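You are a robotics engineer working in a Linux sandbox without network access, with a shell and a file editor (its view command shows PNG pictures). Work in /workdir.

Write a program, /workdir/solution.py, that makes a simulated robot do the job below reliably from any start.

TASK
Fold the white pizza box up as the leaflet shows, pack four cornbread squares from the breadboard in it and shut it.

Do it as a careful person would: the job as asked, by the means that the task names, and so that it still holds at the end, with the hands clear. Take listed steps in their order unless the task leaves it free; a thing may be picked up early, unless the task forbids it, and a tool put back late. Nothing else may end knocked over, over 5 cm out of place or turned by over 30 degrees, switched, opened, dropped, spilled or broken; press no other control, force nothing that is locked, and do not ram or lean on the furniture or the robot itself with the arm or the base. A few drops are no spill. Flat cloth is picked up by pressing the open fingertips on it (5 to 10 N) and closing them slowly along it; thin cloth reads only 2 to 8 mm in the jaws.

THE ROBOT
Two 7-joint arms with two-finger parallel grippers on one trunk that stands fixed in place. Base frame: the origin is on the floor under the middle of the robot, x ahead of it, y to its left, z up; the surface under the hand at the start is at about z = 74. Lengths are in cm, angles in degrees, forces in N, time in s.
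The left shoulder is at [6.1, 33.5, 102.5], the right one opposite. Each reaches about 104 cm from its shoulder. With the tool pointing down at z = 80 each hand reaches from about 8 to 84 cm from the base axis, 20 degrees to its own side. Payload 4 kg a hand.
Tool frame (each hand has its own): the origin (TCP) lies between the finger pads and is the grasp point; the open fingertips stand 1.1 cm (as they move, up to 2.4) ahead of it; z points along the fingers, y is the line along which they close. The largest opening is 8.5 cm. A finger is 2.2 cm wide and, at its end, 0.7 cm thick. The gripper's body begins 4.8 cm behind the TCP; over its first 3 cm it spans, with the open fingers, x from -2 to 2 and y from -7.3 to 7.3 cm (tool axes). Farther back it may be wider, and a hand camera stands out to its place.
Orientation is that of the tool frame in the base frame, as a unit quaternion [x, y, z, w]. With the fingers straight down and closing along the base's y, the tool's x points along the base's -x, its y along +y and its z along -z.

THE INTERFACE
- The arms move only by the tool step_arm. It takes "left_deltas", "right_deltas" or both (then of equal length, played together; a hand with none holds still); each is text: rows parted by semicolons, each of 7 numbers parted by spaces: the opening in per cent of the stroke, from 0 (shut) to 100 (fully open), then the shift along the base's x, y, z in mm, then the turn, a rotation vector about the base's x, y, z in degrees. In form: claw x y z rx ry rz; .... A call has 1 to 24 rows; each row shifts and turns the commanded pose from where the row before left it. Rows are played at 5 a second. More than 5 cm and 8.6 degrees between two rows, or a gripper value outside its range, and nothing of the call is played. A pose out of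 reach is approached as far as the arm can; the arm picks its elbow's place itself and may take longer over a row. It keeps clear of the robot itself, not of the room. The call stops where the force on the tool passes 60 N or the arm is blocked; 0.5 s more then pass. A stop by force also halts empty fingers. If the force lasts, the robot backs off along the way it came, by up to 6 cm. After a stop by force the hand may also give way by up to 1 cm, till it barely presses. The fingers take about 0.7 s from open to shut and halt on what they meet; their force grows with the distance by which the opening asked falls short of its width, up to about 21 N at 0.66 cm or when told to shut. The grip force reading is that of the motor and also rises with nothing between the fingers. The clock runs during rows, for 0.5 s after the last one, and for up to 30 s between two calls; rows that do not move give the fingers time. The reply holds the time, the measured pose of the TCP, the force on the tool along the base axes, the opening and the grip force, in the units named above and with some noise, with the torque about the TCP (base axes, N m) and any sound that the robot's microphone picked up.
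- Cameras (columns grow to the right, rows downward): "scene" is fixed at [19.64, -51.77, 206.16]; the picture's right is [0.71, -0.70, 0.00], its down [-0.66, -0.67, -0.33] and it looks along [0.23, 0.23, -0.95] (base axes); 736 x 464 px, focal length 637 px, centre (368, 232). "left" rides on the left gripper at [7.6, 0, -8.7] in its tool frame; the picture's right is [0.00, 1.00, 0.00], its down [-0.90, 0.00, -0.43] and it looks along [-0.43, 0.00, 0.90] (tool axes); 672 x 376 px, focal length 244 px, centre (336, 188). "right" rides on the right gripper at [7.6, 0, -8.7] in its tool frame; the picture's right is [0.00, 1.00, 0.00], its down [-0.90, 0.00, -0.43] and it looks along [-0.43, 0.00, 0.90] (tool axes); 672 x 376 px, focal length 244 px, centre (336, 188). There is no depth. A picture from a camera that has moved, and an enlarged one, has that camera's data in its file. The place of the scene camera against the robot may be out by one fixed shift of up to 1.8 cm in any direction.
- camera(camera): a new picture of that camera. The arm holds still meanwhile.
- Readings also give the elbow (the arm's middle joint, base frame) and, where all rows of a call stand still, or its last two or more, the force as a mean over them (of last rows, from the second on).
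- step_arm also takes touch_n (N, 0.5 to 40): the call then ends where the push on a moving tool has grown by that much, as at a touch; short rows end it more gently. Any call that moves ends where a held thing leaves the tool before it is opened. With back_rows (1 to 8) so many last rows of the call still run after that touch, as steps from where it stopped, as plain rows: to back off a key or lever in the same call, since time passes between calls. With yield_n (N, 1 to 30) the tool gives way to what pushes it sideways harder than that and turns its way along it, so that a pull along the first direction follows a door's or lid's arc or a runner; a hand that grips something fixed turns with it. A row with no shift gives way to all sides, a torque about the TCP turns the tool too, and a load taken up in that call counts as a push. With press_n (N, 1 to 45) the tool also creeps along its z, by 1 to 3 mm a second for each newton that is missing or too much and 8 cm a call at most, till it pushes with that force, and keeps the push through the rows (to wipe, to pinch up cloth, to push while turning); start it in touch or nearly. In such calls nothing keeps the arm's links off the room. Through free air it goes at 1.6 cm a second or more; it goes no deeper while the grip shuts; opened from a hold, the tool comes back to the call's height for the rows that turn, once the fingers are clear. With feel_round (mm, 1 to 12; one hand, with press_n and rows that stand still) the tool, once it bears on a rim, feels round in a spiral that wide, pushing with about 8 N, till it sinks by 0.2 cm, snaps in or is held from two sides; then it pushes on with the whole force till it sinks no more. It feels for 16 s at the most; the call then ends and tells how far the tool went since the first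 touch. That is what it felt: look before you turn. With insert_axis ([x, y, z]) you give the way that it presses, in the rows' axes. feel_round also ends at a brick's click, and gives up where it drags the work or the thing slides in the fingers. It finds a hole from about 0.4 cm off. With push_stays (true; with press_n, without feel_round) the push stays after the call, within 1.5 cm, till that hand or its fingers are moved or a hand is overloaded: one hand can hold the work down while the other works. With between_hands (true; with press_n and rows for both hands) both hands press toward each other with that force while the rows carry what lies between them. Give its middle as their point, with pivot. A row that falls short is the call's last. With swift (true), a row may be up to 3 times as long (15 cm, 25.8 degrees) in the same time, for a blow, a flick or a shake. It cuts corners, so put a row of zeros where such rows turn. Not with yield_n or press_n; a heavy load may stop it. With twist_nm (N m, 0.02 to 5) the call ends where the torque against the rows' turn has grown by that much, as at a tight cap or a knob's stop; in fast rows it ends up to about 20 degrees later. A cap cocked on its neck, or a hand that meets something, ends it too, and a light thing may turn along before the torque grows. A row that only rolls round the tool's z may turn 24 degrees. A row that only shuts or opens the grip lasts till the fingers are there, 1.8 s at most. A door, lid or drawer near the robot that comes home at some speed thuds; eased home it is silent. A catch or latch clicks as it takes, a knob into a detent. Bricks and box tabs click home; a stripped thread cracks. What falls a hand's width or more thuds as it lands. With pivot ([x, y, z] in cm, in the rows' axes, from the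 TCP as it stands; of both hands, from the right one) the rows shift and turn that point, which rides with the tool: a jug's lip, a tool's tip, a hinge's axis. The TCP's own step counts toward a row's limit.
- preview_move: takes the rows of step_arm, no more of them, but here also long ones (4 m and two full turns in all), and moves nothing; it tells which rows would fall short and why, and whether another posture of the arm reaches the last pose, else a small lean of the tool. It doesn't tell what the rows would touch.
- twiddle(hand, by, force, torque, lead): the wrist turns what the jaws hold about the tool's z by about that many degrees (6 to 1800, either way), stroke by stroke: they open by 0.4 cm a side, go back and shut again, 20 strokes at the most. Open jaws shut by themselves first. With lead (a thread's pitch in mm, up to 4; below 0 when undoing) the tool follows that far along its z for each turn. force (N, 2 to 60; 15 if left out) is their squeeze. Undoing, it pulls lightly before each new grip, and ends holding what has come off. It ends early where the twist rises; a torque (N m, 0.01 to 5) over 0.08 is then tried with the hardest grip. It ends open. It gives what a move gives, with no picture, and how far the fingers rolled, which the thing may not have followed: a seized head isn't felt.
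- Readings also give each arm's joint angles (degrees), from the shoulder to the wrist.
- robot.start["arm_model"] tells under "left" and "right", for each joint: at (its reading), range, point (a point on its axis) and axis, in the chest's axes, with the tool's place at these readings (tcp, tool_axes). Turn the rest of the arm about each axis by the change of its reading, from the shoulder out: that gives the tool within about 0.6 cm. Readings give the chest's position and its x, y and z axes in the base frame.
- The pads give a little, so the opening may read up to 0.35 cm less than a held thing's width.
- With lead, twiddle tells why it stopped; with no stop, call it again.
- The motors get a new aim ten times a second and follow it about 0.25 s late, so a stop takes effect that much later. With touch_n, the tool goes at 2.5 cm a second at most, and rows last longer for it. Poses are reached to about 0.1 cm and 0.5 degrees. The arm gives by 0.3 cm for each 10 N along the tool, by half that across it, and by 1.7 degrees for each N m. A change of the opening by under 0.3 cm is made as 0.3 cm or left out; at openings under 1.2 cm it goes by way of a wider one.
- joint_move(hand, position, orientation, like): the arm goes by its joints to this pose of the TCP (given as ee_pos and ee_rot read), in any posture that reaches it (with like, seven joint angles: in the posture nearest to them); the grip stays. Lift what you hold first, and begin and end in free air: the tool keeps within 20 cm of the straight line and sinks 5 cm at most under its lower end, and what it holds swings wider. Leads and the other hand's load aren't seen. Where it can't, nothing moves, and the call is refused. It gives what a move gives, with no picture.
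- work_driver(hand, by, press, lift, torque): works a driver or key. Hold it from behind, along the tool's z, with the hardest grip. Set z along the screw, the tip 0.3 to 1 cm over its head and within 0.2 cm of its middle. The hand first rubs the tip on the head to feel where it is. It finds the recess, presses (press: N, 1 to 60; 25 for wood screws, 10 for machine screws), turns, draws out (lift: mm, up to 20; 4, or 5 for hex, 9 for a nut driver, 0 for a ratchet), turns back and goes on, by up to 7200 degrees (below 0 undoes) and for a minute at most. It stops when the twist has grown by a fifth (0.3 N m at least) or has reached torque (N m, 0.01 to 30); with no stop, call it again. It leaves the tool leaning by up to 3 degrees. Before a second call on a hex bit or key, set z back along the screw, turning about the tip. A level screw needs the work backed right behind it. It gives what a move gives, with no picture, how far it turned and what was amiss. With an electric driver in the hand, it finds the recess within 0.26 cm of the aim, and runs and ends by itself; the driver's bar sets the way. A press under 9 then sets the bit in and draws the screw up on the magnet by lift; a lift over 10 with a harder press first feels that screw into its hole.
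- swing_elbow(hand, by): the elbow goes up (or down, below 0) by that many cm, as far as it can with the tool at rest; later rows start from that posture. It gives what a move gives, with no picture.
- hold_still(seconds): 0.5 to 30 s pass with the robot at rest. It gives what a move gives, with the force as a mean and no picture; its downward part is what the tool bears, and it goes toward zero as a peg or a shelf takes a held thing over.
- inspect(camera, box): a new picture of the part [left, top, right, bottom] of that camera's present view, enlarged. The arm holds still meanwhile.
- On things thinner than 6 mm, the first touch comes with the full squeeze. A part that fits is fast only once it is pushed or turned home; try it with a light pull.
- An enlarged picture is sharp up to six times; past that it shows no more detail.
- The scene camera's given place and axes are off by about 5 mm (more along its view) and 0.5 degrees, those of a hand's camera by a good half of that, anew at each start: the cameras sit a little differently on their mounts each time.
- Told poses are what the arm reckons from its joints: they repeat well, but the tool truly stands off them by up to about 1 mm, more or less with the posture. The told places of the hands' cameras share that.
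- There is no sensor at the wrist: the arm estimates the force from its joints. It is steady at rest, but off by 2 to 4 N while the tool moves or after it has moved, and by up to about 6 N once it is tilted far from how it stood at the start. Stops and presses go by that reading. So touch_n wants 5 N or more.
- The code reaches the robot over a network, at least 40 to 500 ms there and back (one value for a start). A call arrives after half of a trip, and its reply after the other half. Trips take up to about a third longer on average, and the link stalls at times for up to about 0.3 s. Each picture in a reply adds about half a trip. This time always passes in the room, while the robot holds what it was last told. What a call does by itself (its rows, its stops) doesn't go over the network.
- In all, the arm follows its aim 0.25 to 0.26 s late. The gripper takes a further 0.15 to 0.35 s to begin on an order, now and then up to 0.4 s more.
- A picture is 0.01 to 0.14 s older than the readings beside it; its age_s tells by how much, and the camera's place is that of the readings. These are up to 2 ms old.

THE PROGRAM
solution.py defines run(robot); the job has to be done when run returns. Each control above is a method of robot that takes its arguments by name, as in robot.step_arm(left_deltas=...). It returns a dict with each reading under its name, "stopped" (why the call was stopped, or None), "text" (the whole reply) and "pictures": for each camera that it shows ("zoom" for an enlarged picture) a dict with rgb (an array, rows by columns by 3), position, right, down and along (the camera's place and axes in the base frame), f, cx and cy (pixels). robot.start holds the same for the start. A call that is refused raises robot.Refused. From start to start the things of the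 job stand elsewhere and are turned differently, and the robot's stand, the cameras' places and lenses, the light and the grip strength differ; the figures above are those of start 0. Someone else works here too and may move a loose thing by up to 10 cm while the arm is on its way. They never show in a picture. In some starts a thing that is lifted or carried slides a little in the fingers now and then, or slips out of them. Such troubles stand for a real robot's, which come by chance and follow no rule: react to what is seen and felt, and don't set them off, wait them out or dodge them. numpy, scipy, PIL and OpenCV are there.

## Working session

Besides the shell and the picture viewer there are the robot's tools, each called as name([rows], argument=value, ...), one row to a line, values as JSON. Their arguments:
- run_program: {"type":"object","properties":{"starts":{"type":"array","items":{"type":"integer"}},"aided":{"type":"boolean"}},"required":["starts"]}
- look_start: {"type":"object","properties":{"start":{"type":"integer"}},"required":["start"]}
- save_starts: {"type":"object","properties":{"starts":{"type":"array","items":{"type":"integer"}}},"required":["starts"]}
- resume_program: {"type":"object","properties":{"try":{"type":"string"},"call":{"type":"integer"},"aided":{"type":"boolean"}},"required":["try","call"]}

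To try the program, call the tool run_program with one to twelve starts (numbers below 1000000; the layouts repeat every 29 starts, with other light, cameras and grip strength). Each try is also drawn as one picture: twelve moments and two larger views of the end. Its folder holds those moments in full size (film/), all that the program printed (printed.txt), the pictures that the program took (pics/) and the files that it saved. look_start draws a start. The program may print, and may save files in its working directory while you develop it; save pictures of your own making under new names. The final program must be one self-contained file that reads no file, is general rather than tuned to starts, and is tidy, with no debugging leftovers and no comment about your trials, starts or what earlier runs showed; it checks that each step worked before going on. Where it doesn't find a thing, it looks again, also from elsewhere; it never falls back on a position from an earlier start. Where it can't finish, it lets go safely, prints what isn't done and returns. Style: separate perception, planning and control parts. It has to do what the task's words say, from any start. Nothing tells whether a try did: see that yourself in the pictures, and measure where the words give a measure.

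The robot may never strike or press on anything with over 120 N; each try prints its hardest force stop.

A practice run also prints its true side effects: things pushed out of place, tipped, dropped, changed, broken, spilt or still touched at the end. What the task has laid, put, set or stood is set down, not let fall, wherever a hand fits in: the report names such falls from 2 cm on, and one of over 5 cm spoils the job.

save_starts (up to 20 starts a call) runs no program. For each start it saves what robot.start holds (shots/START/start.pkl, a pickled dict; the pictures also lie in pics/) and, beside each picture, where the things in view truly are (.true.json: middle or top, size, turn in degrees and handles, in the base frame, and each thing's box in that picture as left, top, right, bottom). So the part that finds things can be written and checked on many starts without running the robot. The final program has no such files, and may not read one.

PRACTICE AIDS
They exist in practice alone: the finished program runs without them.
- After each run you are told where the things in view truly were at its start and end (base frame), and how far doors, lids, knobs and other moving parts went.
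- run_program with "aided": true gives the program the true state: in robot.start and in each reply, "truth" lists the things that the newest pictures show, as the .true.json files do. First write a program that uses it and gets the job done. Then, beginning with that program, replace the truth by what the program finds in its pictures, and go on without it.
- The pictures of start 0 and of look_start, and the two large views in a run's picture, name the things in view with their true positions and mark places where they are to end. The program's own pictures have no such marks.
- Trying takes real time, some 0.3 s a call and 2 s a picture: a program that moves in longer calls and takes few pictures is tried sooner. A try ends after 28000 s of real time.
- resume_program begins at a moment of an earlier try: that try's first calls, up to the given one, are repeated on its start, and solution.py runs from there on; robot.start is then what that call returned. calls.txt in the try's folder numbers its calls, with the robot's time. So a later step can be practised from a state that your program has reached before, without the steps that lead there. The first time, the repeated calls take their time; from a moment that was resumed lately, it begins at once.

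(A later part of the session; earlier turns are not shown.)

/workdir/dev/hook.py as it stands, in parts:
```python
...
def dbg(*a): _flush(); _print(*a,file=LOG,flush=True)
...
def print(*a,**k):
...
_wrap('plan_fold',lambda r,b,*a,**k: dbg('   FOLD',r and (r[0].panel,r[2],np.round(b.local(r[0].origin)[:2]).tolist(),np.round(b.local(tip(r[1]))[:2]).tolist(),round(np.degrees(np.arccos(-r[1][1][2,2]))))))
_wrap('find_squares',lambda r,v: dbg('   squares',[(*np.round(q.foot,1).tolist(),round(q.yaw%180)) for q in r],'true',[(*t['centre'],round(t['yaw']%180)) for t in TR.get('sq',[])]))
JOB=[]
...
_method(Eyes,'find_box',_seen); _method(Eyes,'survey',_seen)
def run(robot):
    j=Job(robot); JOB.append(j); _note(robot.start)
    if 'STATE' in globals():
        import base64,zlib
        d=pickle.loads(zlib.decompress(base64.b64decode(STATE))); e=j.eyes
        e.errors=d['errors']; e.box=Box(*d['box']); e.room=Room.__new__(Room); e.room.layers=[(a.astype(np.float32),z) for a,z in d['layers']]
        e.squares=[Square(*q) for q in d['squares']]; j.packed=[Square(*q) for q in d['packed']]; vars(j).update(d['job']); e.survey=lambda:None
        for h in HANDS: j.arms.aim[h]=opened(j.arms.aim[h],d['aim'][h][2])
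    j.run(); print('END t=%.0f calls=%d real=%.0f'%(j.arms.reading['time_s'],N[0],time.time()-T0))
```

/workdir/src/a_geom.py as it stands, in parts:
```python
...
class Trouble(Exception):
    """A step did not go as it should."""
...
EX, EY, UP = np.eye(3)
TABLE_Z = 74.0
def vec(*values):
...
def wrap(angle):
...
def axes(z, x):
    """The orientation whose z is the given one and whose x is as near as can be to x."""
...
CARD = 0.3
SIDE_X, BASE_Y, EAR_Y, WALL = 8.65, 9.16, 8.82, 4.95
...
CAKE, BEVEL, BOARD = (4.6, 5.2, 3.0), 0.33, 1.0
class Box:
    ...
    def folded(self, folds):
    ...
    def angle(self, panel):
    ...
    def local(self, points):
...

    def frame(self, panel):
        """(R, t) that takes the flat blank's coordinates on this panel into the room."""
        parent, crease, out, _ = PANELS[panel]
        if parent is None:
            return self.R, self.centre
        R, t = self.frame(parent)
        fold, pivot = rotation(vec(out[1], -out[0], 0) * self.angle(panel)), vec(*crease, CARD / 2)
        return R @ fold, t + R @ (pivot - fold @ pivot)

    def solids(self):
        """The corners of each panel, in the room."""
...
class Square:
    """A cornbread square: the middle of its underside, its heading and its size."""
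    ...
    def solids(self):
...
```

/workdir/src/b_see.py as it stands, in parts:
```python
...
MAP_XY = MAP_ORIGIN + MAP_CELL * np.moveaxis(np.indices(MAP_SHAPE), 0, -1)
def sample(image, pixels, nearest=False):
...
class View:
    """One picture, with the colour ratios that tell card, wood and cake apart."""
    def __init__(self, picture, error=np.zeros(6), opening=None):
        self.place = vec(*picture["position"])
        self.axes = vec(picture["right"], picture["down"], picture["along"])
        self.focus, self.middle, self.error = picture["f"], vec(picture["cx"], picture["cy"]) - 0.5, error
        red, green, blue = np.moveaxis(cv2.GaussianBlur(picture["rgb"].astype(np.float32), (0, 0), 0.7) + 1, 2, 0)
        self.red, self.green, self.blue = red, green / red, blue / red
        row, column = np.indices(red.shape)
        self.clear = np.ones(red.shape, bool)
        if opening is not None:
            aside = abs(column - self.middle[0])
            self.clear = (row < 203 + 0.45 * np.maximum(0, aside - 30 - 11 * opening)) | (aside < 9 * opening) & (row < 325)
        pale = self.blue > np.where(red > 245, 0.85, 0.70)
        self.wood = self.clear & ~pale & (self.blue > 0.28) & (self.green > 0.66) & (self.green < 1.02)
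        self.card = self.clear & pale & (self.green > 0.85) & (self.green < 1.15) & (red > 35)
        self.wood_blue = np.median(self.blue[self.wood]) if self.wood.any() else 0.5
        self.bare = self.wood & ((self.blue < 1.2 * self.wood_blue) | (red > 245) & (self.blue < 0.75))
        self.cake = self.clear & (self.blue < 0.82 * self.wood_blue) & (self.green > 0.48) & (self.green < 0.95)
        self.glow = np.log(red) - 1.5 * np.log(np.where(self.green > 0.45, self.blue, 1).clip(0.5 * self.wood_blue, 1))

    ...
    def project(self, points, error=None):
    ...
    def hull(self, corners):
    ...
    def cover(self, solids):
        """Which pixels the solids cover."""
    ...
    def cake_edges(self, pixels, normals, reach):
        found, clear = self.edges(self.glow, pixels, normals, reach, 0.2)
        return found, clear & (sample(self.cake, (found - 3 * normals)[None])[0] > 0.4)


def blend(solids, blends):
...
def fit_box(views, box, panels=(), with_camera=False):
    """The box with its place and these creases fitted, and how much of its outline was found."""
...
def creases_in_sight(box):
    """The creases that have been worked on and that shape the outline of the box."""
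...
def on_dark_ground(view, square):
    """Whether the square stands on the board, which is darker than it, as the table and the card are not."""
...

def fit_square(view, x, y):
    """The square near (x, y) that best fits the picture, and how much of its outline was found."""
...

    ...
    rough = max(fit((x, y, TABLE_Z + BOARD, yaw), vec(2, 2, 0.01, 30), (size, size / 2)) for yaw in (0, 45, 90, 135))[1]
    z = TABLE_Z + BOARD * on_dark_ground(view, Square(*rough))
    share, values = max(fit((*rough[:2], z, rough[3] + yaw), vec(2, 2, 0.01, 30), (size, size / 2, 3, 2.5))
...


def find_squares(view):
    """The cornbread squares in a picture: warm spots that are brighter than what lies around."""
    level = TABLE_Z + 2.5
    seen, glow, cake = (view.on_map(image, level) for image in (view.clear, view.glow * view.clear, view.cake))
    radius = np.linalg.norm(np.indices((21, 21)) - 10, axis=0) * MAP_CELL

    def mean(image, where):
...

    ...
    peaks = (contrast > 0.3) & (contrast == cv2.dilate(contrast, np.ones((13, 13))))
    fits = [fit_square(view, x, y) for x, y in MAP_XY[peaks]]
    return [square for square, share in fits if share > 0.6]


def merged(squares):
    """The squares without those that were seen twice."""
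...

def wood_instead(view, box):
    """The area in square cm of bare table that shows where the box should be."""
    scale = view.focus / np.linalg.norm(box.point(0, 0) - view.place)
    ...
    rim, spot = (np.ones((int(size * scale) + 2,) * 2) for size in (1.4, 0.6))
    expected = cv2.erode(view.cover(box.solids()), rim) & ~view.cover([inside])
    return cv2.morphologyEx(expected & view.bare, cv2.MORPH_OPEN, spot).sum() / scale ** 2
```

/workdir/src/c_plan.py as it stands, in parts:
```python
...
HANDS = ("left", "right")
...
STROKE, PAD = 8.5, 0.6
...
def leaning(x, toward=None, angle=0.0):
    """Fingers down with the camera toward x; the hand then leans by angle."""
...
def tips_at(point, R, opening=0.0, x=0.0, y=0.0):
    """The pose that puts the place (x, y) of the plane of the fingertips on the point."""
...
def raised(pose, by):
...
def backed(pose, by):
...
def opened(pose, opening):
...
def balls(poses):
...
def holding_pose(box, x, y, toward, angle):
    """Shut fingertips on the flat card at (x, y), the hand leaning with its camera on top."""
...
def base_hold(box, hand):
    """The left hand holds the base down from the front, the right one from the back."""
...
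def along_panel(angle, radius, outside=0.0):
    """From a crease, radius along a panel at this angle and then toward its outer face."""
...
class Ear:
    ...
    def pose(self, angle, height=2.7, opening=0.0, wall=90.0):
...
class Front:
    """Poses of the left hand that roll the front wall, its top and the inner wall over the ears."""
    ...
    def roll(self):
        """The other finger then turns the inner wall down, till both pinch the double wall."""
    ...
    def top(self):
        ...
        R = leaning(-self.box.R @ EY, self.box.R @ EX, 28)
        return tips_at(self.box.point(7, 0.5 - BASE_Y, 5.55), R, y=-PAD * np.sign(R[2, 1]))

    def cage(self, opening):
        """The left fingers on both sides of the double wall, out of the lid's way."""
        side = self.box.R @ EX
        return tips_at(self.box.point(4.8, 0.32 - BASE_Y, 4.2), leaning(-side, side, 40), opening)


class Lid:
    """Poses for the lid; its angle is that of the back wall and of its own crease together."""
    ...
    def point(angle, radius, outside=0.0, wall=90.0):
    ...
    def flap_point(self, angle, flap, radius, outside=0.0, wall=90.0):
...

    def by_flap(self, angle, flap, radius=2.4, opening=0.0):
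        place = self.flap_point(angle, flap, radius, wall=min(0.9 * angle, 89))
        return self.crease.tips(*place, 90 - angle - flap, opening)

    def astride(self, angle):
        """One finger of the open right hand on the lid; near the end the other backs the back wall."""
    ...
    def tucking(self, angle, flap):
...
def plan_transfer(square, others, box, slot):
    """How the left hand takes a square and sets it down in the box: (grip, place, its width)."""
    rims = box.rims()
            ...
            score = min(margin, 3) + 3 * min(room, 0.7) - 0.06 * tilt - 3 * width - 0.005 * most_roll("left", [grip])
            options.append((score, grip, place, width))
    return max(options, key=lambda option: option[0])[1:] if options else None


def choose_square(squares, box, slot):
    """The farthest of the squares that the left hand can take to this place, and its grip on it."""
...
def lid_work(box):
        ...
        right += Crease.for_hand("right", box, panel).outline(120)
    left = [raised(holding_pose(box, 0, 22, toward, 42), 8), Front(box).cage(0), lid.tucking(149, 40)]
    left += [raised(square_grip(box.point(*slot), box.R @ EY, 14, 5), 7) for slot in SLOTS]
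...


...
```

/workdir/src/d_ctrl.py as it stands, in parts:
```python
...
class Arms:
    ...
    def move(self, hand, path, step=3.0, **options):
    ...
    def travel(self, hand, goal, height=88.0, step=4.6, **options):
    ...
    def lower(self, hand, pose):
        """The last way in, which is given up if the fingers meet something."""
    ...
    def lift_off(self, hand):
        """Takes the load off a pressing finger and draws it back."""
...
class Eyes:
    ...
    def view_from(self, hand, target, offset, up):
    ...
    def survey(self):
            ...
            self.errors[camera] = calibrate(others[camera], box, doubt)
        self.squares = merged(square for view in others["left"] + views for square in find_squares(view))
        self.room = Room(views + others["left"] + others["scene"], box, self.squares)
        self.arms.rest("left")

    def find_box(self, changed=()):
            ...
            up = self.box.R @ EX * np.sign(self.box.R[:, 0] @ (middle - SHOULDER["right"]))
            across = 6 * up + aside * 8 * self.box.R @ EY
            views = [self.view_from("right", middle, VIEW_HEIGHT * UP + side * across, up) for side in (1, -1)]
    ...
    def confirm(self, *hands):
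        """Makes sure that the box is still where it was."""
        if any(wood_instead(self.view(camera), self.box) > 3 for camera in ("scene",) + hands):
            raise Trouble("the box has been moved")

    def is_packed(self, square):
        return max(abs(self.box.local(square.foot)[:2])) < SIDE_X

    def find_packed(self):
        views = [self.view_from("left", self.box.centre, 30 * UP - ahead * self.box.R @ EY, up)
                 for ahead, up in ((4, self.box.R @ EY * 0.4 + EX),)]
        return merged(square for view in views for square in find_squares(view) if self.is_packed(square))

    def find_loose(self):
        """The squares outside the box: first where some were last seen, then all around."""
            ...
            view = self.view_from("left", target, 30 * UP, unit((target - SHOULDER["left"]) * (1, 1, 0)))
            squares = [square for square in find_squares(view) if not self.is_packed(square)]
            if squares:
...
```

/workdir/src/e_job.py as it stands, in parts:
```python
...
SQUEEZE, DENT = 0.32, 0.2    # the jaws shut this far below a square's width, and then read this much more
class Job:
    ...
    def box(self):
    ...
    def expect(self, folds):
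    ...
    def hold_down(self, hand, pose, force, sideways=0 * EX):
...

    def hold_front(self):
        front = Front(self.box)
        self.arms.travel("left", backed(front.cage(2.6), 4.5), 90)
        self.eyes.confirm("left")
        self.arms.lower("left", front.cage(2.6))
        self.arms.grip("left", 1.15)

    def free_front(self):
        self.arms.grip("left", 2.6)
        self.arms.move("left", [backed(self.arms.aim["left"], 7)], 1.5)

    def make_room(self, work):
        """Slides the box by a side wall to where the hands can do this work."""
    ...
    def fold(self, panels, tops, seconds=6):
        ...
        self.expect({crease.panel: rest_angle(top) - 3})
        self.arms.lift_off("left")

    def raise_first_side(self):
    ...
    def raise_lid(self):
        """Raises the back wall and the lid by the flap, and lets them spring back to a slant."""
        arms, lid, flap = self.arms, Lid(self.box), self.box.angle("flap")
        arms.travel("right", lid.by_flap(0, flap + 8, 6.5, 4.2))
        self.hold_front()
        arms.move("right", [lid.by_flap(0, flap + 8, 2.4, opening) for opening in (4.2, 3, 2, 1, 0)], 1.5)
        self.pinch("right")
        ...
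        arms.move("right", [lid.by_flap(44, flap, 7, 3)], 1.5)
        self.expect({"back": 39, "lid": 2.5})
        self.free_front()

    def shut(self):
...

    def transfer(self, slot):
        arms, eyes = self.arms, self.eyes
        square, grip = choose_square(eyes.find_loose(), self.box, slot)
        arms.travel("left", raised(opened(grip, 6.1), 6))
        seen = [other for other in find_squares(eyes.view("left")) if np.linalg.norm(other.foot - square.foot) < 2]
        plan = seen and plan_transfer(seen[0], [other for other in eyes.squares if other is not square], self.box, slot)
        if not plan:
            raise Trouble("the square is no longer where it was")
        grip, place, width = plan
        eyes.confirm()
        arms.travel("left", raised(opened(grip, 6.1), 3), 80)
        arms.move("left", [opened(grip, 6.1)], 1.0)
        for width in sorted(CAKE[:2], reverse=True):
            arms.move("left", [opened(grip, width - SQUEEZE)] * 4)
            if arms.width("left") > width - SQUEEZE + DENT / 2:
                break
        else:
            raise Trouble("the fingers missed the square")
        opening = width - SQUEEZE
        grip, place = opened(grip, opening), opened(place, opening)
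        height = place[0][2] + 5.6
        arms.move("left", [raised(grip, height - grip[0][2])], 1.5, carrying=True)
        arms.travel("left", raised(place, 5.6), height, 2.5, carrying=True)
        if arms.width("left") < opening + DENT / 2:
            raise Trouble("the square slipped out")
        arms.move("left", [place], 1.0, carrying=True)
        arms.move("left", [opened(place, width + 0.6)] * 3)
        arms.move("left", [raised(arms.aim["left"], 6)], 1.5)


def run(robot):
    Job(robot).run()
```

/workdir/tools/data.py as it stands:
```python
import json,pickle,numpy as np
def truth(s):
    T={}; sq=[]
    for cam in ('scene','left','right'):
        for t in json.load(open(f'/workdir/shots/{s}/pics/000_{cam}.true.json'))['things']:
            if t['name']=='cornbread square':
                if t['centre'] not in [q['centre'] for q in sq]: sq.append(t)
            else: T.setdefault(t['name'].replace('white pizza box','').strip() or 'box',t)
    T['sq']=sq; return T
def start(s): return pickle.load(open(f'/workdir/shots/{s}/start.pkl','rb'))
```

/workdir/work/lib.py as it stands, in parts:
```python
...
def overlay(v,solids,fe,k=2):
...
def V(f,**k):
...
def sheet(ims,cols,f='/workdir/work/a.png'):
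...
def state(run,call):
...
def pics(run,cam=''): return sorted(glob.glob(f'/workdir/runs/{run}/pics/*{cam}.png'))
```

```bash
cd /workdir && ls runs/046_start3/pics | grep left.png | tr '\n' ' '; grep -n "camera" runs/046_start3/calls.txt | sed -n 50,75p | cut -c1-120; grep -n "pic left" runs/046_start3/log.txt | tail -32 | head -20 | cut -c1-80; head -5 runs/046_start3/calls.txt | cut -c1-200; wc -l runs/046_start3/calls.txt; tail -2 runs/046_start3/log.txt | cut -c1-200
```

```text
000_left.png 015_left.png 018_left.png 024_left.png 078_left.png 110_left.png 245_left.png 275_left.png 303_left.png 331_left.png 354_left.png 356_left.png 358_left.png 371_left.png 373_left.png 375_left.png 388_left.png 390_left.png 392_left.png 405_left.png 407_left.png 409_left.png 422_left.png 430_left.png 432_left.png 435_left.png 437_left.png 439_left.png 441_left.png 443_left.png 453_left.png 455_left.png 457_left.png 459_left.png 461_left.png 463_left.png 466_left.png 476_left.png 478_left.png 480_left.png 482_left.png 484_left.png 486_left.png 488_left.png 499_left.png 501_left.png 503_left.png 505_left.png 507_left.png 509_left.png 511_left.png 521_left.png 523_left.png 525_left.png 527_left.png 529_left.png 532_left.png 534_left.png 289:289 673.5 s camera
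292:292 681.7 s camera
293:293 681.8 s camera
310:310 717.4 s camera
312:312 719.7 s camera
315:315 728.1 s camera
317:317 731.9 s camera
319:319 734.5 s camera
320:320 734.8 s camera
332:332 759.4 s camera
334:334 763.1 s camera
336:336 765.7 s camera
337:337 765.9 s camera
349:349 790.2 s camera
351:351 794.1 s camera
353:353 796.4 s camera
354:354 796.8 s camera
366:366 820.9 s camera
368:368 824.8 s camera
370:370 826.8 s camera
371:371 827.0 s camera
383:383 849.5 s camera
386:386 855.3 s camera
388:388 857.6 s camera
391:391 865.6 s camera
393:393 869.4 s camera
491:#397 pic left find_loose/view_from
494:#399 pic left find_loose/view_from
497:#401 pic left find_loose/view_from
500:#403 pic left find_loose/view_from
515:#413 pic left find_packed/view_from
518:#415 pic left find_loose/view_from
521:#417 pic left find_loose/view_from
524:#419 pic left find_loose/view_from
527:#421 pic left find_loose/view_from
530:#423 pic left find_loose/view_from
533:#425 pic left find_loose/view_from
548:#435 pic left find_packed/view_from
551:#437 pic left find_loose/view_from
554:#439 pic left find_loose/view_from
557:#441 pic left find_loose/view_from
560:#443 pic left find_loose/view_from
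563:#445 pic left find_loose/view_from
566:#447 pic left find_loose/view_from
581:#457 pic left find_packed/view_from
584:#459 pic left find_loose/view_from
1 5.4 s step_arm
2 6.4 s step_arm
3 9.2 s step_arm
4 9.2 s camera
5 13.9 s step_arm
501 runs/046_start3/calls.txt
#501 t=1038 rest/travel  | (48.4 -20.2 177) bw=11 lbe=83 llw=94 l=37 lf=51 rbe=83 rlw=93 rs=89
#501 END t=1038 calls=501 real=1476
```

```bash
cd /workdir && cat > work/t12.py <<'EOF'
from lib import *
d=state('046_start3',312)
ims=[]
for n in (371,388):
    v=V(f'/workdir/runs/046_start3/pics/{n}_left.png',error=d['errors']['left'],opening=0)
    g=np.clip((v.glow-v.glow.min())/(v.glow.max()-v.glow.min())*255,0,255).astype(np.uint8)
    m=np.dstack([v.cake*255,v.wood*160,v.card*255]).astype(np.uint8)
    ims+=[a[:300,150:570] for a in (v.rgb,np.dstack([g]*3),m)]
    print(v.wood_blue)
sheet(ims,3)
EOF
cd work && python3 t12.py
```

```text
0.48378986
0.48730183
```

View /workdir/work/a.png

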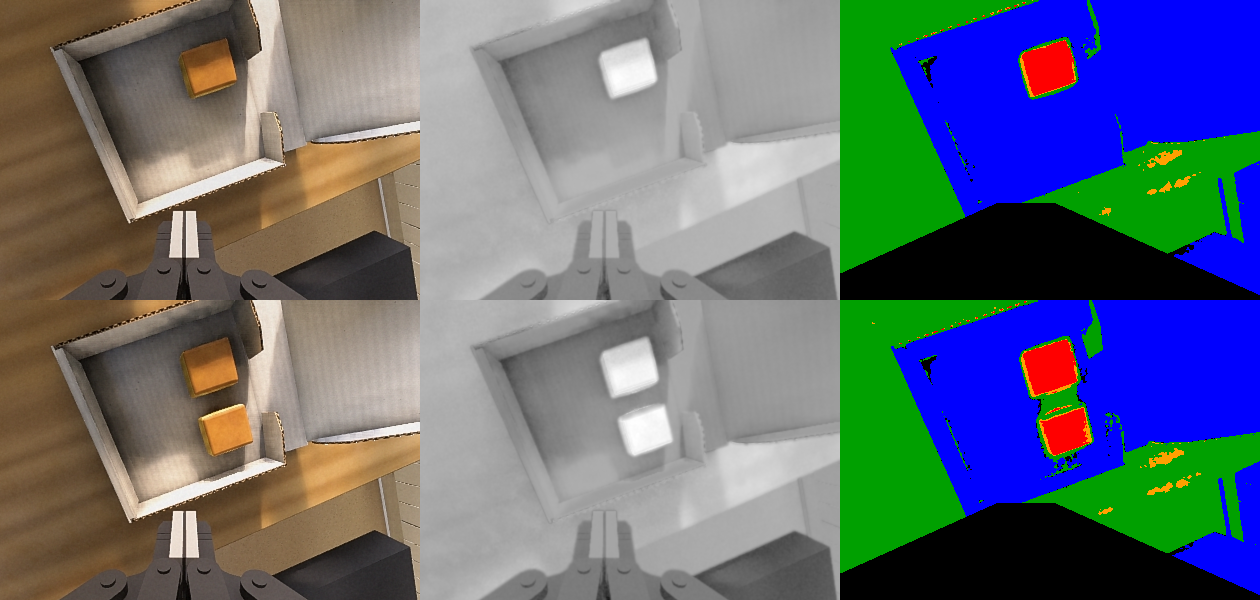

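```bash
cd /workdir && cat >> work/lib.py <<'EOF'
import re as _re
def pic_of(run):
    """call number -> picture file"""
    out={}
    for cam in ('left','right','scene'):
        calls=[int(m[1]) for m in _re.finditer(r'^#(\d+) pic %s'%cam,open(f'/workdir/runs/{run}/log.txt').read(),_re.M)]
        fs=sorted(pics(run,cam),key=lambda f:int(f.split('/')[-1].split('_')[0]))
        out.update(zip(calls,fs[len(fs)-len(calls):]))
    return out
EOF
cat > work/t13.py <<'EOF'
from lib import *
ims=[]
for run,call,tr in (('046_start1',285,dict()),('046_start3',312,{'back':11,'lid':37,'flap':51})):
    d=state(run,call); P=pic_of(run); B=d['B']
    vs=[V(P[c],error=d['errors']['right'],opening=0) for c in (call-2,call)]
    b,s=fit_box(vs,B.folded(tr),creases_in_sight(B)); print(s,b.centre,b.yaw,{k:round(v) for k,v in b.folds.items()})
    ims+=[overlay(v,b.solids(),View.card_edges)[:470,250:1000] for v in vs]
sheet(ims,2)
EOF
cd work && python3 t13.py
```

```text
0.8437956204379562 [ 48.92092661 -11.1090904   74.        ] -179.9762010987134 {('side', 1): 94, ('ear', 1, 1): 83, ('ear', 1, -1): 90, ('side', -1): 89, ('ear', -1, 1): 83, ('ear', -1, -1): 90, 'inner': 98, 'front': 90, 'top': 82, ('wing', 1): 99, ('wing', -1): 94}
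0.8046448087431693 [ 48.356304   -20.34408864  74.        ] 176.23915689101483 {('side', -1): 91, ('ear', -1, 1): 83, ('ear', -1, -1): 90, ('side', 1): 91, ('ear', 1, 1): 83, ('ear', 1, -1): 90, 'inner': 98, 'front': 88, 'top': 82, ('wing', 1): 96, ('wing', -1): 96, 'flap': 56, 'back': 9, 'lid': 38}
```

View /workdir/work/a.png

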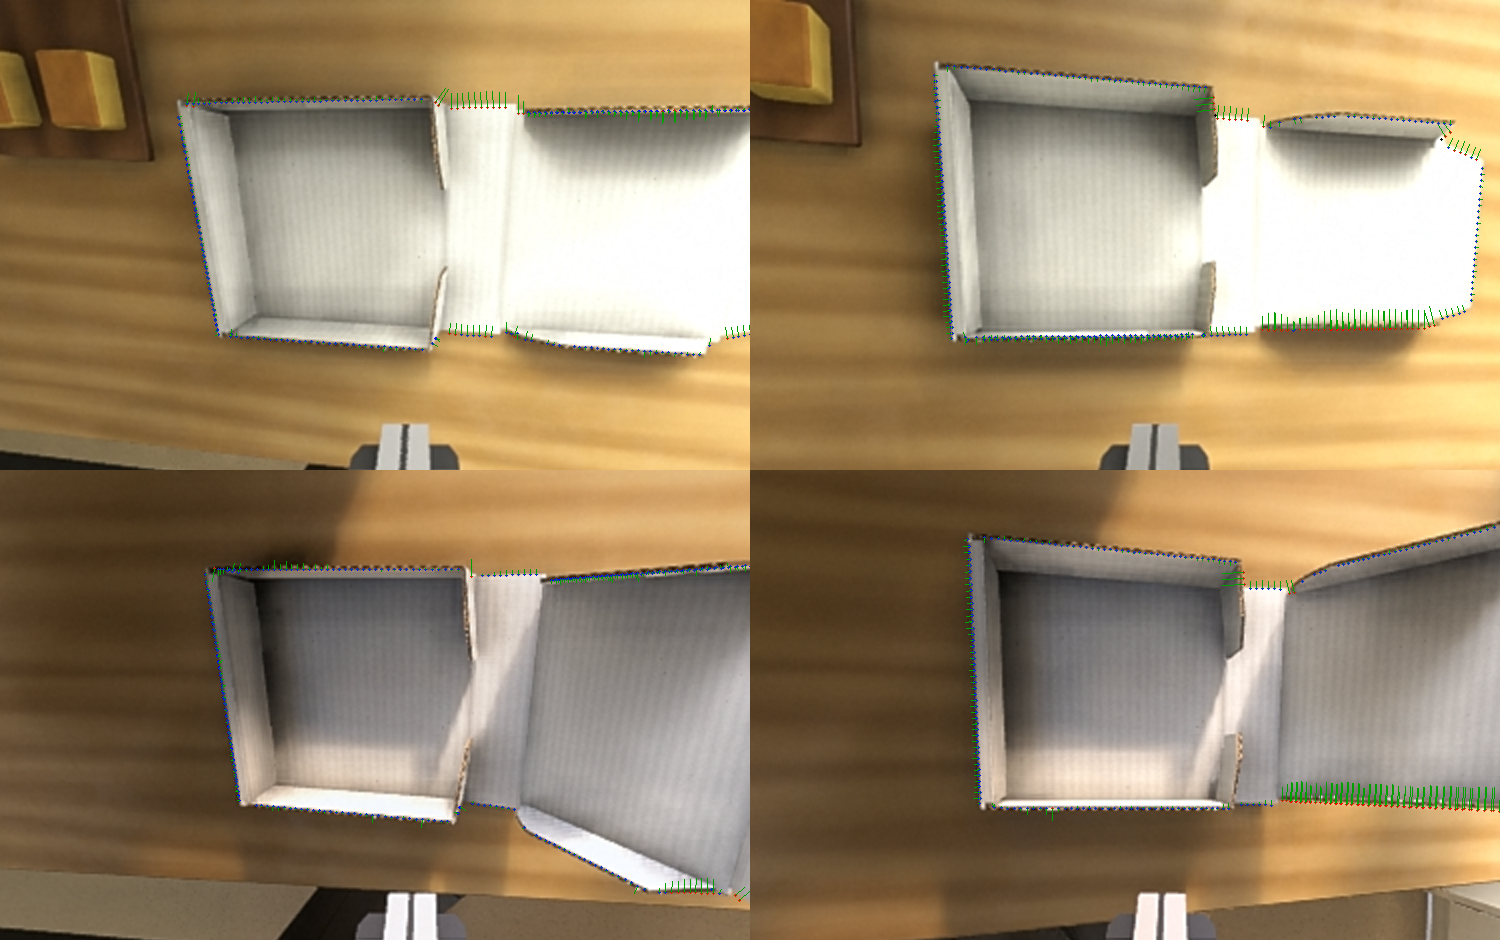

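```bash
cd /workdir && cp -r src work/src_046 && cat > work/t14.py <<'EOF'
from lib import *
import re,sys
def _pn(p):
    if isinstance(p,str): return {'front':'fw','top':'wt','inner':'iw','back':'bw','lid':'l','flap':'lf'}[p]
    return 'lr'[p[1]>0]+{'side':'s','wing':'lw','ear':'fb'[p[-1]>0]+'e'}[p[0]]
mode=sys.argv[1]
if mode!='old':
    def outline(self, solids):
        blends, normals, first = [], [], 0
        for corners in solids:
            k=int((self.place-corners[0])@(corners[1]-corners[0])>0) if mode=='near' else 1
            pixels=self.project(corners); hull = 2*self.hull(corners[k::2])[1]+k
            for a, b in zip(hull, np.roll(hull, -1)):
                side = pixels[b] - pixels[a]
                length = np.linalg.norm(side)
                for along in np.arange(3.0, min(length, 600) - 2.5, 3.0):
                    blends.append((first + a, first + b, along / length))
                    normals.append(vec(side[1], -side[0]) / length)
            first += len(corners)
        blends, normals = np.reshape(blends, (-1, 3)), np.reshape(normals, (-1, 2))
        beyond = self.project(blend(solids, blends)) + 2.5 * normals
        keep = sample(self.clear & ~self.cover([c[int((self.place-c[0])@(c[1]-c[0])>0) if mode=='near' else 1::2] for c in solids]).astype(bool), beyond[None], nearest=True)[0] > 0
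        return blends[keep], normals[keep]
    View.outline=outline
E=[];A={}
for run in sys.argv[2:]:
    P=pic_of(run); L=open(f'/workdir/runs/{run}/log.txt').read()
    for m in list(re.finditer(r'#(\d+) SEEN.*\n\s+TRUE \((\S+) (\S+) (\S+)\)(.*)',L))[1:11]:
        call=int(m[1]); d=state(run,call); B=d['B']; tr={k:float(v) for k,v in re.findall(r'(\w+)=(-?\d+)',m[5])}
        vs=[V(P[c],error=d['errors']['right'],opening=0) for c in (call-2,call)]
        b,s=fit_box(vs,B,creases_in_sight(B))
        e=np.r_[b.centre[:2]-vec(float(m[2]),float(m[3])),wrap(b.yaw-float(m[4]))]; E.append(np.r_[e,s])
        for p in creases_in_sight(B):
            if _pn(p) in tr: A.setdefault(p if isinstance(p,str) else p[0],[]).append(b.angle(p)-tr[_pn(p)])
E=np.array(E); print(mode,'mean',E.mean(0).round(2),'rms',np.sqrt((E**2).mean(0)).round(2),'max',abs(E).max(0).round(2),'min share',E[:,3].min().round(2))
print({k:(round(np.mean(v),1),round(np.std(v),1)) for k,v in A.items()})
EOF
cd work && for m in old near inner; do python3 t14.py $m 046_start1 046_start3; done
```

```text
old mean [-0.05 -0.04 -0.17  0.92] rms [0.16 0.24 0.41 0.93] max [0.39 1.03 0.84 0.98] min share 0.79
{'side': (np.float64(2.4), np.float64(1.3)), 'ear': (np.float64(0.6), np.float64(0.3)), 'front': (np.float64(-0.7), np.float64(4.2)), 'wing': (np.float64(2.9), np.float64(1.7)), 'flap': (np.float64(24.8), np.float64(0.0)), 'lid': (np.float64(-13.0), np.float64(0.0))}
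near mean [-0.02 -0.02 -0.18  0.89] rms [0.12 0.18 0.4  0.89] max [0.38 0.76 0.76 0.95] min share 0.69
{'side': (np.float64(-1.1), np.float64(1.2)), 'ear': (np.float64(0.1), np.float64(0.6)), 'front': (np.float64(-0.9), np.float64(3.1)), 'wing': (np.float64(-2.1), np.float64(1.2)), 'flap': (np.float64(22.1), np.float64(0.0)), 'lid': (np.float64(-20.1), np.float64(0.0))}
inner mean [-0.02 -0.01 -0.19  0.9 ] rms [0.12 0.12 0.41 0.9 ] max [0.38 0.49 0.87 0.95] min share 0.65
{'side': (np.float64(-1.1), np.float64(1.2)), 'ear': (np.float64(0.1), np.float64(0.6)), 'front': (np.float64(-3.0), np.float64(2.2)), 'wing': (np.float64(-2.1), np.float64(1.1)), 'flap': (np.float64(27.5), np.float64(0.0)), 'lid': (np.float64(-13.1), np.float64(0.0))}
```

```bash
cd /workdir && grep -E "^#(28[0-9]|29[0-9]|30[0-9]|31[0-2]) |TRUE" runs/046_start3/log.txt | tail -42 | sed -E 's/ (lbe|lfe|llw|ls|rbe|rfe|rlw|rs)=-?[0-9]+//g; s/ [LR] e\([^)]*\) F\([^)]*\)//g' | cut -c1-170; ls runs/046_start3/*.pkl | tr '\n' ' '; cat tools/res.py
```

```text
#281 t=656 fold/push_over w0.00 w0.00 | (48.0 -20.0 178) lf=91
#282 t=660 fold/push_over w0.00 w0.00 | (48.0 -20.0 178) lf=50
#283 t=663 fold/lift_off w0.00 w0.00 | (47.9 -19.9 177) lf=50
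#284 t=664 fold/lift_off w0.00 w0.00 | (47.9 -19.9 177) lf=50
#285 t=668 rest/travel w0.00 | (47.9 -19.9 177) lf=50
#286 t=671 view_from/travel  | (47.9 -19.9 177) iw=93 wt=86
#287 pic right find_box/view_from
#288 t=674 view_from/travel  | (47.9 -19.9 177) fw=89 iw=93 wt=86
#289 pic right find_box/view_from
#289 SEEN t=674 (48.2 -20.1 177) fw=87 iw=98 lf=60 wt=82
     TRUE (47.9 -19.9 177) fw=89 iw=93 wt=86
#290 t=678 raise_lid/travel w4.25 | (47.9 -19.9 177) lf=50
#291 t=682 hold_front/travel w2.61 w4.25 | (47.9 -19.9 177) fw=89 iw=93 lf=50 wt=86
#292 pic scene hold_front/confirm
#293 pic left hold_front/confirm
#294 t=684 hold_front/lower w2.61 w4.25 | (47.9 -19.9 177) fw=89 iw=93 lf=50 wt=86
#295 t=685 raise_lid/hold_front w1.21 w4.25 | (47.9 -20.1 178) fw=89 iw=93 lf=50 wt=86
#296 t=688 <module>/raise_lid w1.21 w0.31 | (48.0 -20.1 177) fw=89 iw=93 lf=68 wt=86
#297 t=689 raise_lid/pinch w1.21 w0.31 | (48.0 -20.1 177) fw=89 iw=93 lf=68 wt=86
#298 t=694 <module>/raise_lid w1.21 | (48.2 -20.5 178) fw=89 iw=93 l=57 lf=36 wt=86
#299 t=697 <module>/raise_lid w1.29 | (48.2 -20.8 177) fw=90 iw=93 l=79 lf=26 wt=86
#300 t=702 <module>/raise_lid w1.29 | (48.2 -20.8 177) fw=90 iw=93 l=79 lf=26 wt=86
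#301 t=705 <module>/raise_lid w1.13 | (48.4 -20.5 177) fw=90 iw=98 l=47 lf=47 wt=81 stopped in row 11 (left hand): the held thing left the tool; the commanded pose is now
#302 t=706 <module>/raise_lid w1.13 | (48.4 -20.4 177) fw=90 iw=98 l=47 lf=48 wt=81
#303 t=707 <module>/raise_lid w1.13 w0.27 | (48.4 -20.3 177) fw=90 iw=98 l=36 lf=54 wt=81
#304 t=708 <module>/raise_lid w1.13 w3.00 | (48.4 -20.2 177) fw=90 iw=98 l=37 lf=51 wt=81
#305 t=709 <module>/raise_lid w1.13 | (48.4 -20.2 177) fw=90 iw=98 l=37 lf=51 wt=81
#306 t=711 raise_lid/free_front w2.61 | (48.4 -20.2 177) fw=90 iw=98 l=37 lf=51 wt=81
#307 t=712 raise_lid/free_front w2.61 | (48.4 -20.2 177) fw=90 iw=98 l=37 lf=51 wt=81
#308 t=715 rest/travel  | (48.4 -20.2 177) bw=11 l=37 lf=51
#309 t=717 view_from/travel  | (48.4 -20.2 177) bw=11 l=37 lf=51 wt=81
#310 pic right find_box/view_from
#311 t=720 view_from/travel  | (48.4 -20.2 177) fw=90 iw=98 l=37 lf=51 wt=81
#312 pic right find_box/view_from
#312 SEEN t=720 (48.3 -20.8 176) bw=29 fw=82 iw=98 l=13 lf=77 wt=82
     TRUE (48.4 -20.2 177) fw=90 iw=98 l=37 lf=51 wt=81
     TRUE (48.4 -20.2 177) bw=11 fw=90 iw=98 l=37 lf=51 wt=81
     TRUE (48.4 -20.2 177) bw=11 fw=90 iw=98 l=37 lf=51 wt=81
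     TRUE (48.4 -20.2 177) bw=11 fw=90 iw=98 l=37 lf=51 wt=81
     TRUE (48.4 -20.2 177) bw=11 fw=90 iw=98 l=37 lf=51 wt=81
     TRUE (48.4 -20.2 177) bw=11 fw=90 iw=98 l=37 lf=51 wt=81
     TRUE (48.4 -20.2 177) bw=11 fw=90 iw=98 l=37 lf=51 wt=81
runs/046_start3/state_119.pkl runs/046_start3/state_15.pkl runs/046_start3/state_154.pkl runs/046_start3/state_207.pkl runs/046_start3/state_235.pkl runs/046_start3/state_262.pkl runs/046_start3/state_289.pkl runs/046_start3/state_312.pkl runs/046_start3/state_388.pkl runs/046_start3/state_410.pkl runs/046_start3/state_43.pkl runs/046_start3/state_432.pkl runs/046_start3/state_454.pkl runs/046_start3/state_476.pkl runs/046_start3/state_498.pkl runs/046_start3/state_57.pkl runs/046_start3/state_84.pkl import sys,glob,zlib,base64,subprocess
run,call=sys.argv[1:3]; f=glob.glob(f'/workdir/runs/{int(run):03d}_*/**/state_{call}.pkl',recursive=True)
f=[x for x in f if len(sys.argv)<4 or 'start%s/'%sys.argv[3] in x][0]
subprocess.run('./mkdev',cwd='/workdir',shell=True)
open('/workdir/solution.py','a').write('\nSTATE=%r\n'%base64.b64encode(zlib.compress(open(f,'rb').read())).decode()); print(f)
```

```bash
cd /workdir
python3 - <<'EOF'
import re
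def sub(f,a,b,n=1):
    s=open(f).read(); assert s.count(a)>=1,(f,a); open(f,'w').write(s.replace(a,b) if n==0 else s.replace(a,b,n))
A,B,C,D,E=('src/%s.py'%n for n in ('a_geom','b_see','c_plan','d_ctrl','e_job'))
sub(A,'''    def frame(self, panel):''','''    def holds(self, point):
        return max(abs(self.local(point)[:2])) < SIDE_X

    def frame(self, panel):''')
sub(B,'''        self.cake = self.clear & (self.blue < 0.82 * self.wood_blue) & (self.green > 0.48) & (self.green < 0.95)
''','''        self.warm = self.clear & (self.blue < 1.05 * self.wood_blue) & (self.green > 0.48) & (self.green < 0.98)
        self.cake = self.warm & (self.blue < 0.82 * self.wood_blue)
''')
sub(B,"sample(self.cake, (found - 3","sample(self.warm, (found - 3")
sub(B,"def fit_square(view, x, y):","def fit_square(view, x, y, packed):")
sub(B,"    z = TABLE_Z + BOARD * on_dark_ground(view, Square(*rough))","    z = TABLE_Z + (CARD if packed else BOARD * on_dark_ground(view, Square(*rough)))")
sub(B,"def find_squares(view):","def find_squares(view, box, packed=False):")
sub(B,'"""The cornbread squares in a picture: warm spots that are brighter than what lies around."""','"""The cornbread squares in the box, or those outside it: warm spots that are brighter than what lies around."""')
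sub(B,'''    fits = [fit_square(view, x, y) for x, y in MAP_XY[peaks]]
    return [square for square, share in fits if share > 0.6]''','''    fits = [fit_square(view, x, y, packed) for x, y in MAP_XY[peaks] if box.holds(vec(x, y, level)) == packed]
    return merged(square for square, share in fits if share > (0.25 if packed else 0.6))''')
sub(B,"(image, level) for image in (view.clear, view.glow * view.clear, view.cake))","(image, level) for image in (view.clear, view.glow * view.clear, view.warm if packed else view.cake))")
sub(B,"def wood_instead(view, box):","def wood_instead(view, box, hands):")
sub(B,'"""The area in square cm of bare table that shows where the box should be."""','"""The area in square cm of bare table that shows where the box should be and no ball of the hands is."""')
sub(B,'''& ~view.cover([inside])
''','''& ~view.cover([inside])
    for centre, radius in zip(hands[:, :3], hands[:, 3] + 1.5):
        depth = (centre - view.place) @ view.axes[2]
        if depth > radius:
            cv2.circle(expected, view.project(centre).astype(int).tolist(), int(view.focus * radius / depth), 0, -1)
''')
# planning
sub(C,'''    def cage(self, opening):
        """The left fingers on both sides of the double wall, out of the lid's way."""
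        side = self.box.R @ EX
        return tips_at(self.box.point(4.8, 0.32 - BASE_Y, 4.2), leaning(-side, side, 40), opening)

''','')
sub(C,'''        return tips_at(self.box.point(7, 0.5 - BASE_Y, 5.55), R, y=-PAD * np.sign(R[2, 1]))

''','''        return tips_at(self.box.point(7, 0.5 - BASE_Y, 5.55), R, y=-PAD * np.sign(R[2, 1]))

''')
sub(C,'''    def by_flap(self, angle, flap, radius=2.4, opening=0.0):
        place = self.flap_point(angle, flap, radius, wall=min(0.9 * angle, 89))
''','''    def base_hold(self):
        """The left fingertips hold the empty box down, from the side."""
        return holding_pose(self.box, -1, -2, self.box.R @ EX, 38)

    def wall_hold(self):
        """The left fingertips hold the full box down by the top of its front wall, out of the lid's way."""
        return raised(holding_pose(self.box, 4.2, 0.32 - BASE_Y, self.box.R @ EX, 40), WALL)

    def by_flap(self, angle, flap, radius=2.4, opening=0.0):
        """The right hand on the flap; a slight pull keeps the lid in line with the back wall."""
        pull = along_panel(angle, np.interp(angle, [0, 60], [0, 0.3]))
        place = self.flap_point(angle, flap, radius, wall=min(0.9 * angle, 89)) + pull
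''')
sub(C,"Front(box).cage(0), lid.tucking(149, 40)]","lid.base_hold(), lid.wall_hold(), lid.tucking(149, 40)]")
# eyes
sub(D,"for square in find_squares(view))\n        self.room","for square in find_squares(view, box))\n        self.room")
sub(D,"across = 6 * up +","across = 3 * up +")
sub(D,'''        if any(wood_instead(self.view(camera), self.box) > 3 for camera in ("scene",) + hands):
            raise Trouble("the box has been moved")

    def is_packed(self, square):
        return max(abs(self.box.local(square.foot)[:2])) < SIDE_X

    def find_packed(self):
        views = [self.view_from("left", self.box.centre, 30 * UP - ahead * self.box.R @ EY, up)
                 for ahead, up in ((4, self.box.R @ EY * 0.4 + EX),)]
        return merged(square for view in views for square in find_squares(view) if self.is_packed(square))
''','''        for camera in ("scene",) + hands:
            in_view = balls([self.arms.pose(hand) for hand in HANDS if hand != camera])
            if wood_instead(self.view(camera), self.box, in_view) > 3:
                raise Trouble("the box has been moved")

    def find_packed(self):
        view = self.view_from("left", self.box.centre, 34 * UP - 2 * self.box.R @ EY, EX + 0.4 * self.box.R @ EY)
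        return find_squares(view, self.box, packed=True)
''')
sub(D,"squares = [square for square in find_squares(view) if not self.is_packed(square)]","squares = find_squares(view, self.box)")
# job
sub(E,'''    def hold_front(self):
        front = Front(self.box)
        self.arms.travel("left", backed(front.cage(2.6), 4.5), 90)
        self.eyes.confirm("left")
        self.arms.lower("left", front.cage(2.6))
        self.arms.grip("left", 1.15)

    def free_front(self):
        self.arms.grip("left", 2.6)
        self.arms.move("left", [backed(self.arms.aim["left"], 7)], 1.5)

''','')
sub(E,'''        arms, lid, flap = self.arms, Lid(self.box), self.box.angle("flap")
        arms.travel("right", lid.by_flap(0, flap + 8, 6.5, 4.2))
        self.hold_front()''','''        arms, lid, flap = self.arms, Lid(self.box), min(self.box.angle("flap"), 53)
        arms.travel("right", lid.by_flap(0, flap + 8, 6.5, 4.2))
        self.hold_down("left", lid.base_hold(), 18)''')
sub(E,'''        self.expect({"back": 39, "lid": 2.5})
        self.free_front()''','''        self.expect({"back": 39, "lid": 2.5})
        arms.lift_off("left")''')
sub(E,'''        self.hold_front()
        arms.move("right", [lid.astride(start)], 1.5)''','''        self.hold_down("left", lid.wall_hold(), 20)
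        arms.move("right", [lid.astride(start)], 1.5)''')
sub(E,"        self.free_front()\n","        arms.lift_off(\"left\")\n")
s=open(E).read(); i=s.index("    def transfer(self, slot):"); j=s.index("def run(robot):")
s=s[:i]+'''    def transfer(self, slot):
        arms, eyes = self.arms, self.eyes
        square, grip = choose_square(eyes.find_loose(), self.box, slot)
        arms.travel("left", raised(opened(grip, 6.1), 6))
        seen = [other for other in find_squares(eyes.view("left"), self.box) if np.linalg.norm(other.foot - square.foot) < 2]
        plan = seen and plan_transfer(seen[0], [other for other in eyes.squares if other is not square], self.box, slot)
        if not plan:
            raise Trouble("the square is no longer where it was")
        opening = self.take(plan[0])
        grip, place = (opened(pose, opening) for pose in plan)
        height = place[0][2] + 5.6
        try:
            self.carry(place, height)
            eyes.confirm()
        except Trouble:
            if self.has_square():
                self.carry(grip, height)
                self.set_down(grip)
            raise
        self.set_down(place)

    def has_square(self):
        return self.arms.width("left") > self.arms.aim["left"][2] + DENT / 2

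    def take(self, grip):
        """Shuts the fingers on a square, only as far as it takes to hold it, and gives that opening."""
        arms = self.arms
        arms.travel("left", raised(opened(grip, 6.1), 3), 80)
        arms.move("left", [opened(grip, 6.1)], 1.0)
        for width in sorted(CAKE[:2], reverse=True):
            arms.move("left", [opened(grip, width - SQUEEZE)] * 4)
            if self.has_square():
                return width - SQUEEZE
        raise Trouble("the fingers missed the square")

    def carry(self, goal, height):
        arms, here = self.arms, self.arms.aim["left"]
        arms.move("left", [raised(here, height - here[0][2])], 1.5, carrying=True)
        arms.travel("left", raised(goal, height - goal[0][2]), height, 2.5, carrying=True)
        if not self.has_square():
            raise Trouble("the square slipped out")

    def set_down(self, place):
        arms = self.arms
        arms.move("left", [place], 1.0, carrying=True)
        arms.move("left", [opened(place, place[2] + SQUEEZE + 0.6)] * 3)
        arms.move("left", [raised(arms.aim["left"], 6)], 1.5)


'''+s[j:]
open(E,'w').write(s)
sub(C,"(grip, place, its width).","(grip, place).")
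sub(C,"options.append((score, grip, place, width))","options.append((score, grip, place))")
sub('dev/hook.py',"lambda r,v: dbg('   squares'","lambda r,v,*a,**k: dbg('   squares'")
EOF
cat > work/t15.py <<'EOF'
from lib import *
import sys,re
run=sys.argv[1]; P=pic_of(run); L=open(f'/workdir/runs/{run}/log.txt').read()
d=state(run,int(sys.argv[2])); B=d['B']
for m in re.finditer(r'#(\d+) pic left (\S+)\n   squares (.*) true (.*)',L):
    c=int(m[1])
    if c>int(sys.argv[3]) or c<int(sys.argv[2]): continue
    v=V(P[c],error=d['errors']['left'],opening=6.1 if 'transfer' in m[2] else 0); T=np.array(eval(m[4]))
    r=find_squares(v,B,'packed' in m[2])
    print(c,m[2],[(np.round((q.foot-T[np.argmin(np.linalg.norm(T[:,:2]-q.foot[:2],axis=1)),:3])+(0,0,1.5),1).tolist(),round(q.yaw%180)) for q in r])
EOF
cd work && python3 t15.py 046_start3 312 400
```

```text
315 find_packed/view_from []
317 find_loose/view_from [([-0.0, -0.1, -0.0], 75), ([-0.1, -0.1, -0.0], 79), ([-0.1, -0.2, -0.0], 79), ([-0.1, -0.3, -0.0], 76)]
319 pack/transfer [([-0.1, -0.2, -0.0], 76)]
332 find_packed/view_from [([-0.1, -0.3, -0.0], 178)]
334 find_loose/view_from [([-0.0, -0.1, -0.0], 75), ([-0.1, -0.2, 0.0], 79), ([-0.1, -0.2, -0.0], 80)]
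336 pack/transfer [([-0.0, -0.2, 0.0], 81)]
349 find_packed/view_from [([-0.0, -0.0, -0.0], 176), ([-0.2, -0.2, -0.0], 176)]
351 find_loose/view_from [([-0.0, -0.1, -0.0], 74), ([-0.1, -0.2, -0.0], 80)]
353 pack/transfer [([-0.1, -0.2, -0.0], 72), ([-0.1, -0.2, -0.0], 79)]
366 find_packed/view_from [([-0.8, -1.3, -0.0], 176), ([-0.2, -0.2, -0.0], 176)]
368 find_loose/view_from [([-0.0, -0.1, -0.0], 74)]
370 pack/transfer [([-0.1, -0.2, -0.0], 75)]
383 find_packed/view_from [([-0.8, -1.2, -0.0], 176), ([-0.2, -0.1, -0.0], 176), ([-0.2, -0.2, 0.0], 176)]
391 find_packed/view_from [([-0.8, -1.2, -0.0], 176), ([-0.1, -0.2, -0.0], 176), ([-0.2, -0.2, -0.0], 176)]
393 find_loose/view_from []
395 find_loose/view_from []
397 find_loose/view_from []
399 find_loose/view_from []
```

```bash
cd /workdir && python3 tools/res.py 46 289 3 && python3 -c "import solution"
```

```text
/workdir/runs/046_start3/state_289.pkl
```

resume_program(try="046_start3", call=289, aided=true)

```text
start 3: the program ran to its end; ended at 926 s after 136 calls; force stops 0; side effects: none; picture: runs/047_start3/film.png
truly, at the start (base frame, cm): white pizza box middle [61.1, -10.9, 74.2], turned 79.0 degrees; cornbread square middle [78.0, 23.6, 76.5], turned -100.0 degrees; white pizza box inside top [61.0, -10.8, 74.3], turned 79.0 degrees; cornbread square middle [76.2, 15.8, 76.5], turned -105.0 degrees; cornbread square middle [85.2, 13.8, 76.5], turned -99.0 degrees; cornbread square middle [87.0, 21.7, 76.5], turned -103.0 degrees; white pizza box left back ear middle [47.6, -19.5, 74.2], turned to -0.0 degrees (shut 90.0, open 0.0); white pizza box left side middle [58.9, -21.8, 74.2], turned to -0.0 degrees (shut 90.0, open 0.0); white pizza box back wall middle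 [49.7, -8.6, 74.2], turned to -0.1 degrees (shut 90.0, open 0.0); white pizza box left lid wing middle [36.5, -16.2, 74.1], turned to 0.0 degrees (shut 90.0, open 0.0); white pizza box lid middle [38.9, -6.4, 74.1], turned to 0.1 degrees (shut 90.0, open 0.0); white pizza box right back ear middle [52.0, 2.3, 74.2], turned to -0.0 degrees (shut 90.0, open 0.0); white pizza box left front ear middle [70.4, -24.1, 74.2], turned to -0.0 degrees (shut 90.0, open 0.0); white pizza box right side middle [63.3, 0.0, 74.2], turned to -0.0 degrees (shut 90.0, open 0.0); white pizza box front wall middle [72.5, -13.2, 74.2], turned to -0.0 degrees (shut 90.0, open 0.0); napkin middle [65.7, 37.2, 75.8], its own corners [[69.8, 39.4, 74.1], [75.3, 33.4, 74.1], [67.2, 28.4, 74.1], [54.6, 46.0, 74.1]], 29% lying open
truly, at the end (base frame, cm): white pizza box middle [48.1, -19.8, 74.1], turned 177.0 degrees; cornbread square middle [51.4, -23.6, 75.8], turned 177.0 degrees; white pizza box inside top [48.1, -20.0, 74.3], turned 177.0 degrees; cornbread square middle [44.6, -23.3, 75.8], turned 177.0 degrees; cornbread square middle [51.8, -17.1, 75.8], turned 177.0 degrees; cornbread square middle [45.0, -16.7, 75.8], turned 176.0 degrees; white pizza box right back ear middle [41.7, -28.3, 76.6], turned to 89.5 degrees (shut 90.0, open 0.0); white pizza box back wall middle [47.6, -29.0, 76.6], turned to 87.5 degrees (shut 90.0, open 0.0); white pizza box left back ear middle [53.6, -28.9, 76.6], turned to 89.5 degrees (shut 90.0, open 0.0); white pizza box lid middle [48.1, -20.5, 78.9], turned to 93.2 degrees (shut 90.0, open 0.0); white pizza box right lid wing middle [40.0, -19.8, 77.0], turned to 92.8 degrees (shut 90.0, open 0.0); white pizza box right side middle [39.5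, -19.3, 76.6], turned to 89.4 degrees (shut 90.0, open 0.0); napkin middle [65.7, 37.2, 75.8], its own corners [[69.8, 39.4, 74.1], [75.3, 33.4, 74.1], [67.2, 28.4, 74.1], [54.6, 46.0, 74.1]], 29% lying open; green t-shirt middle [67.2, -65.9, 77.0], its own corners (two of the hem, then the upper outer ends) [[68.3, -69.1, 74.9], [69.0, -66.5, 74.1], [75.8, -60.1, 74.1], [57.2, -68.6, 74.2]], the middle of its top edge [65.5, -61.5, 74.2], 21% lying open; white pizza box wall top middle [48.6, -11.0, 79.1], turned to 86.0 degrees (shut 90.0, open 0.0); white pizza box left lid wing middle [56.2, -20.6, 77.0], turned to 93.1 degrees (shut 90.0, open 0.0)
truly, parts that move: white pizza box left back ear turns from 90 (shut) to 0 (open) degrees: -0 at the start, -23.5 to 142.1 on the way, 89.5 at the end; white pizza box left side turns from 90 (shut) to 0 (open) degrees: -0 at the start, -0 to 144.6 on the way, 89.3 at the end; white pizza box back wall turns from 90 (shut) to 0 (open) degrees: -0.1 at the start, -0.7 to 90.5 on the way, 87.5 at the end; white pizza box left lid wing turns from 90 (shut) to 0 (open) degrees: 0 at the start, 0 to 159.1 on the way, 93.1 at the end; white pizza box lid turns from 90 (shut) to 0 (open) degrees: 0.1 at the start, -0.2 to 93.2 on the way, 93.2 at the end; white pizza box right back ear turns from 90 (shut) to 0 (open) degrees: -0 at the start, -26.1 to 141.3 on the way, 89.5 at the end; white pizza box left front ear turns from 90 (shut) to 0 (open) degrees: -0 at the start, -23.5 to 142.5 on the way, 89.6 at the end; white pizza box right side turns from 90 (shut) to 0 (open) degrees: -0 at the start, -0 to 145.6 on the way, 89.4 at the end
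END t=926 calls=136 real=1255
```

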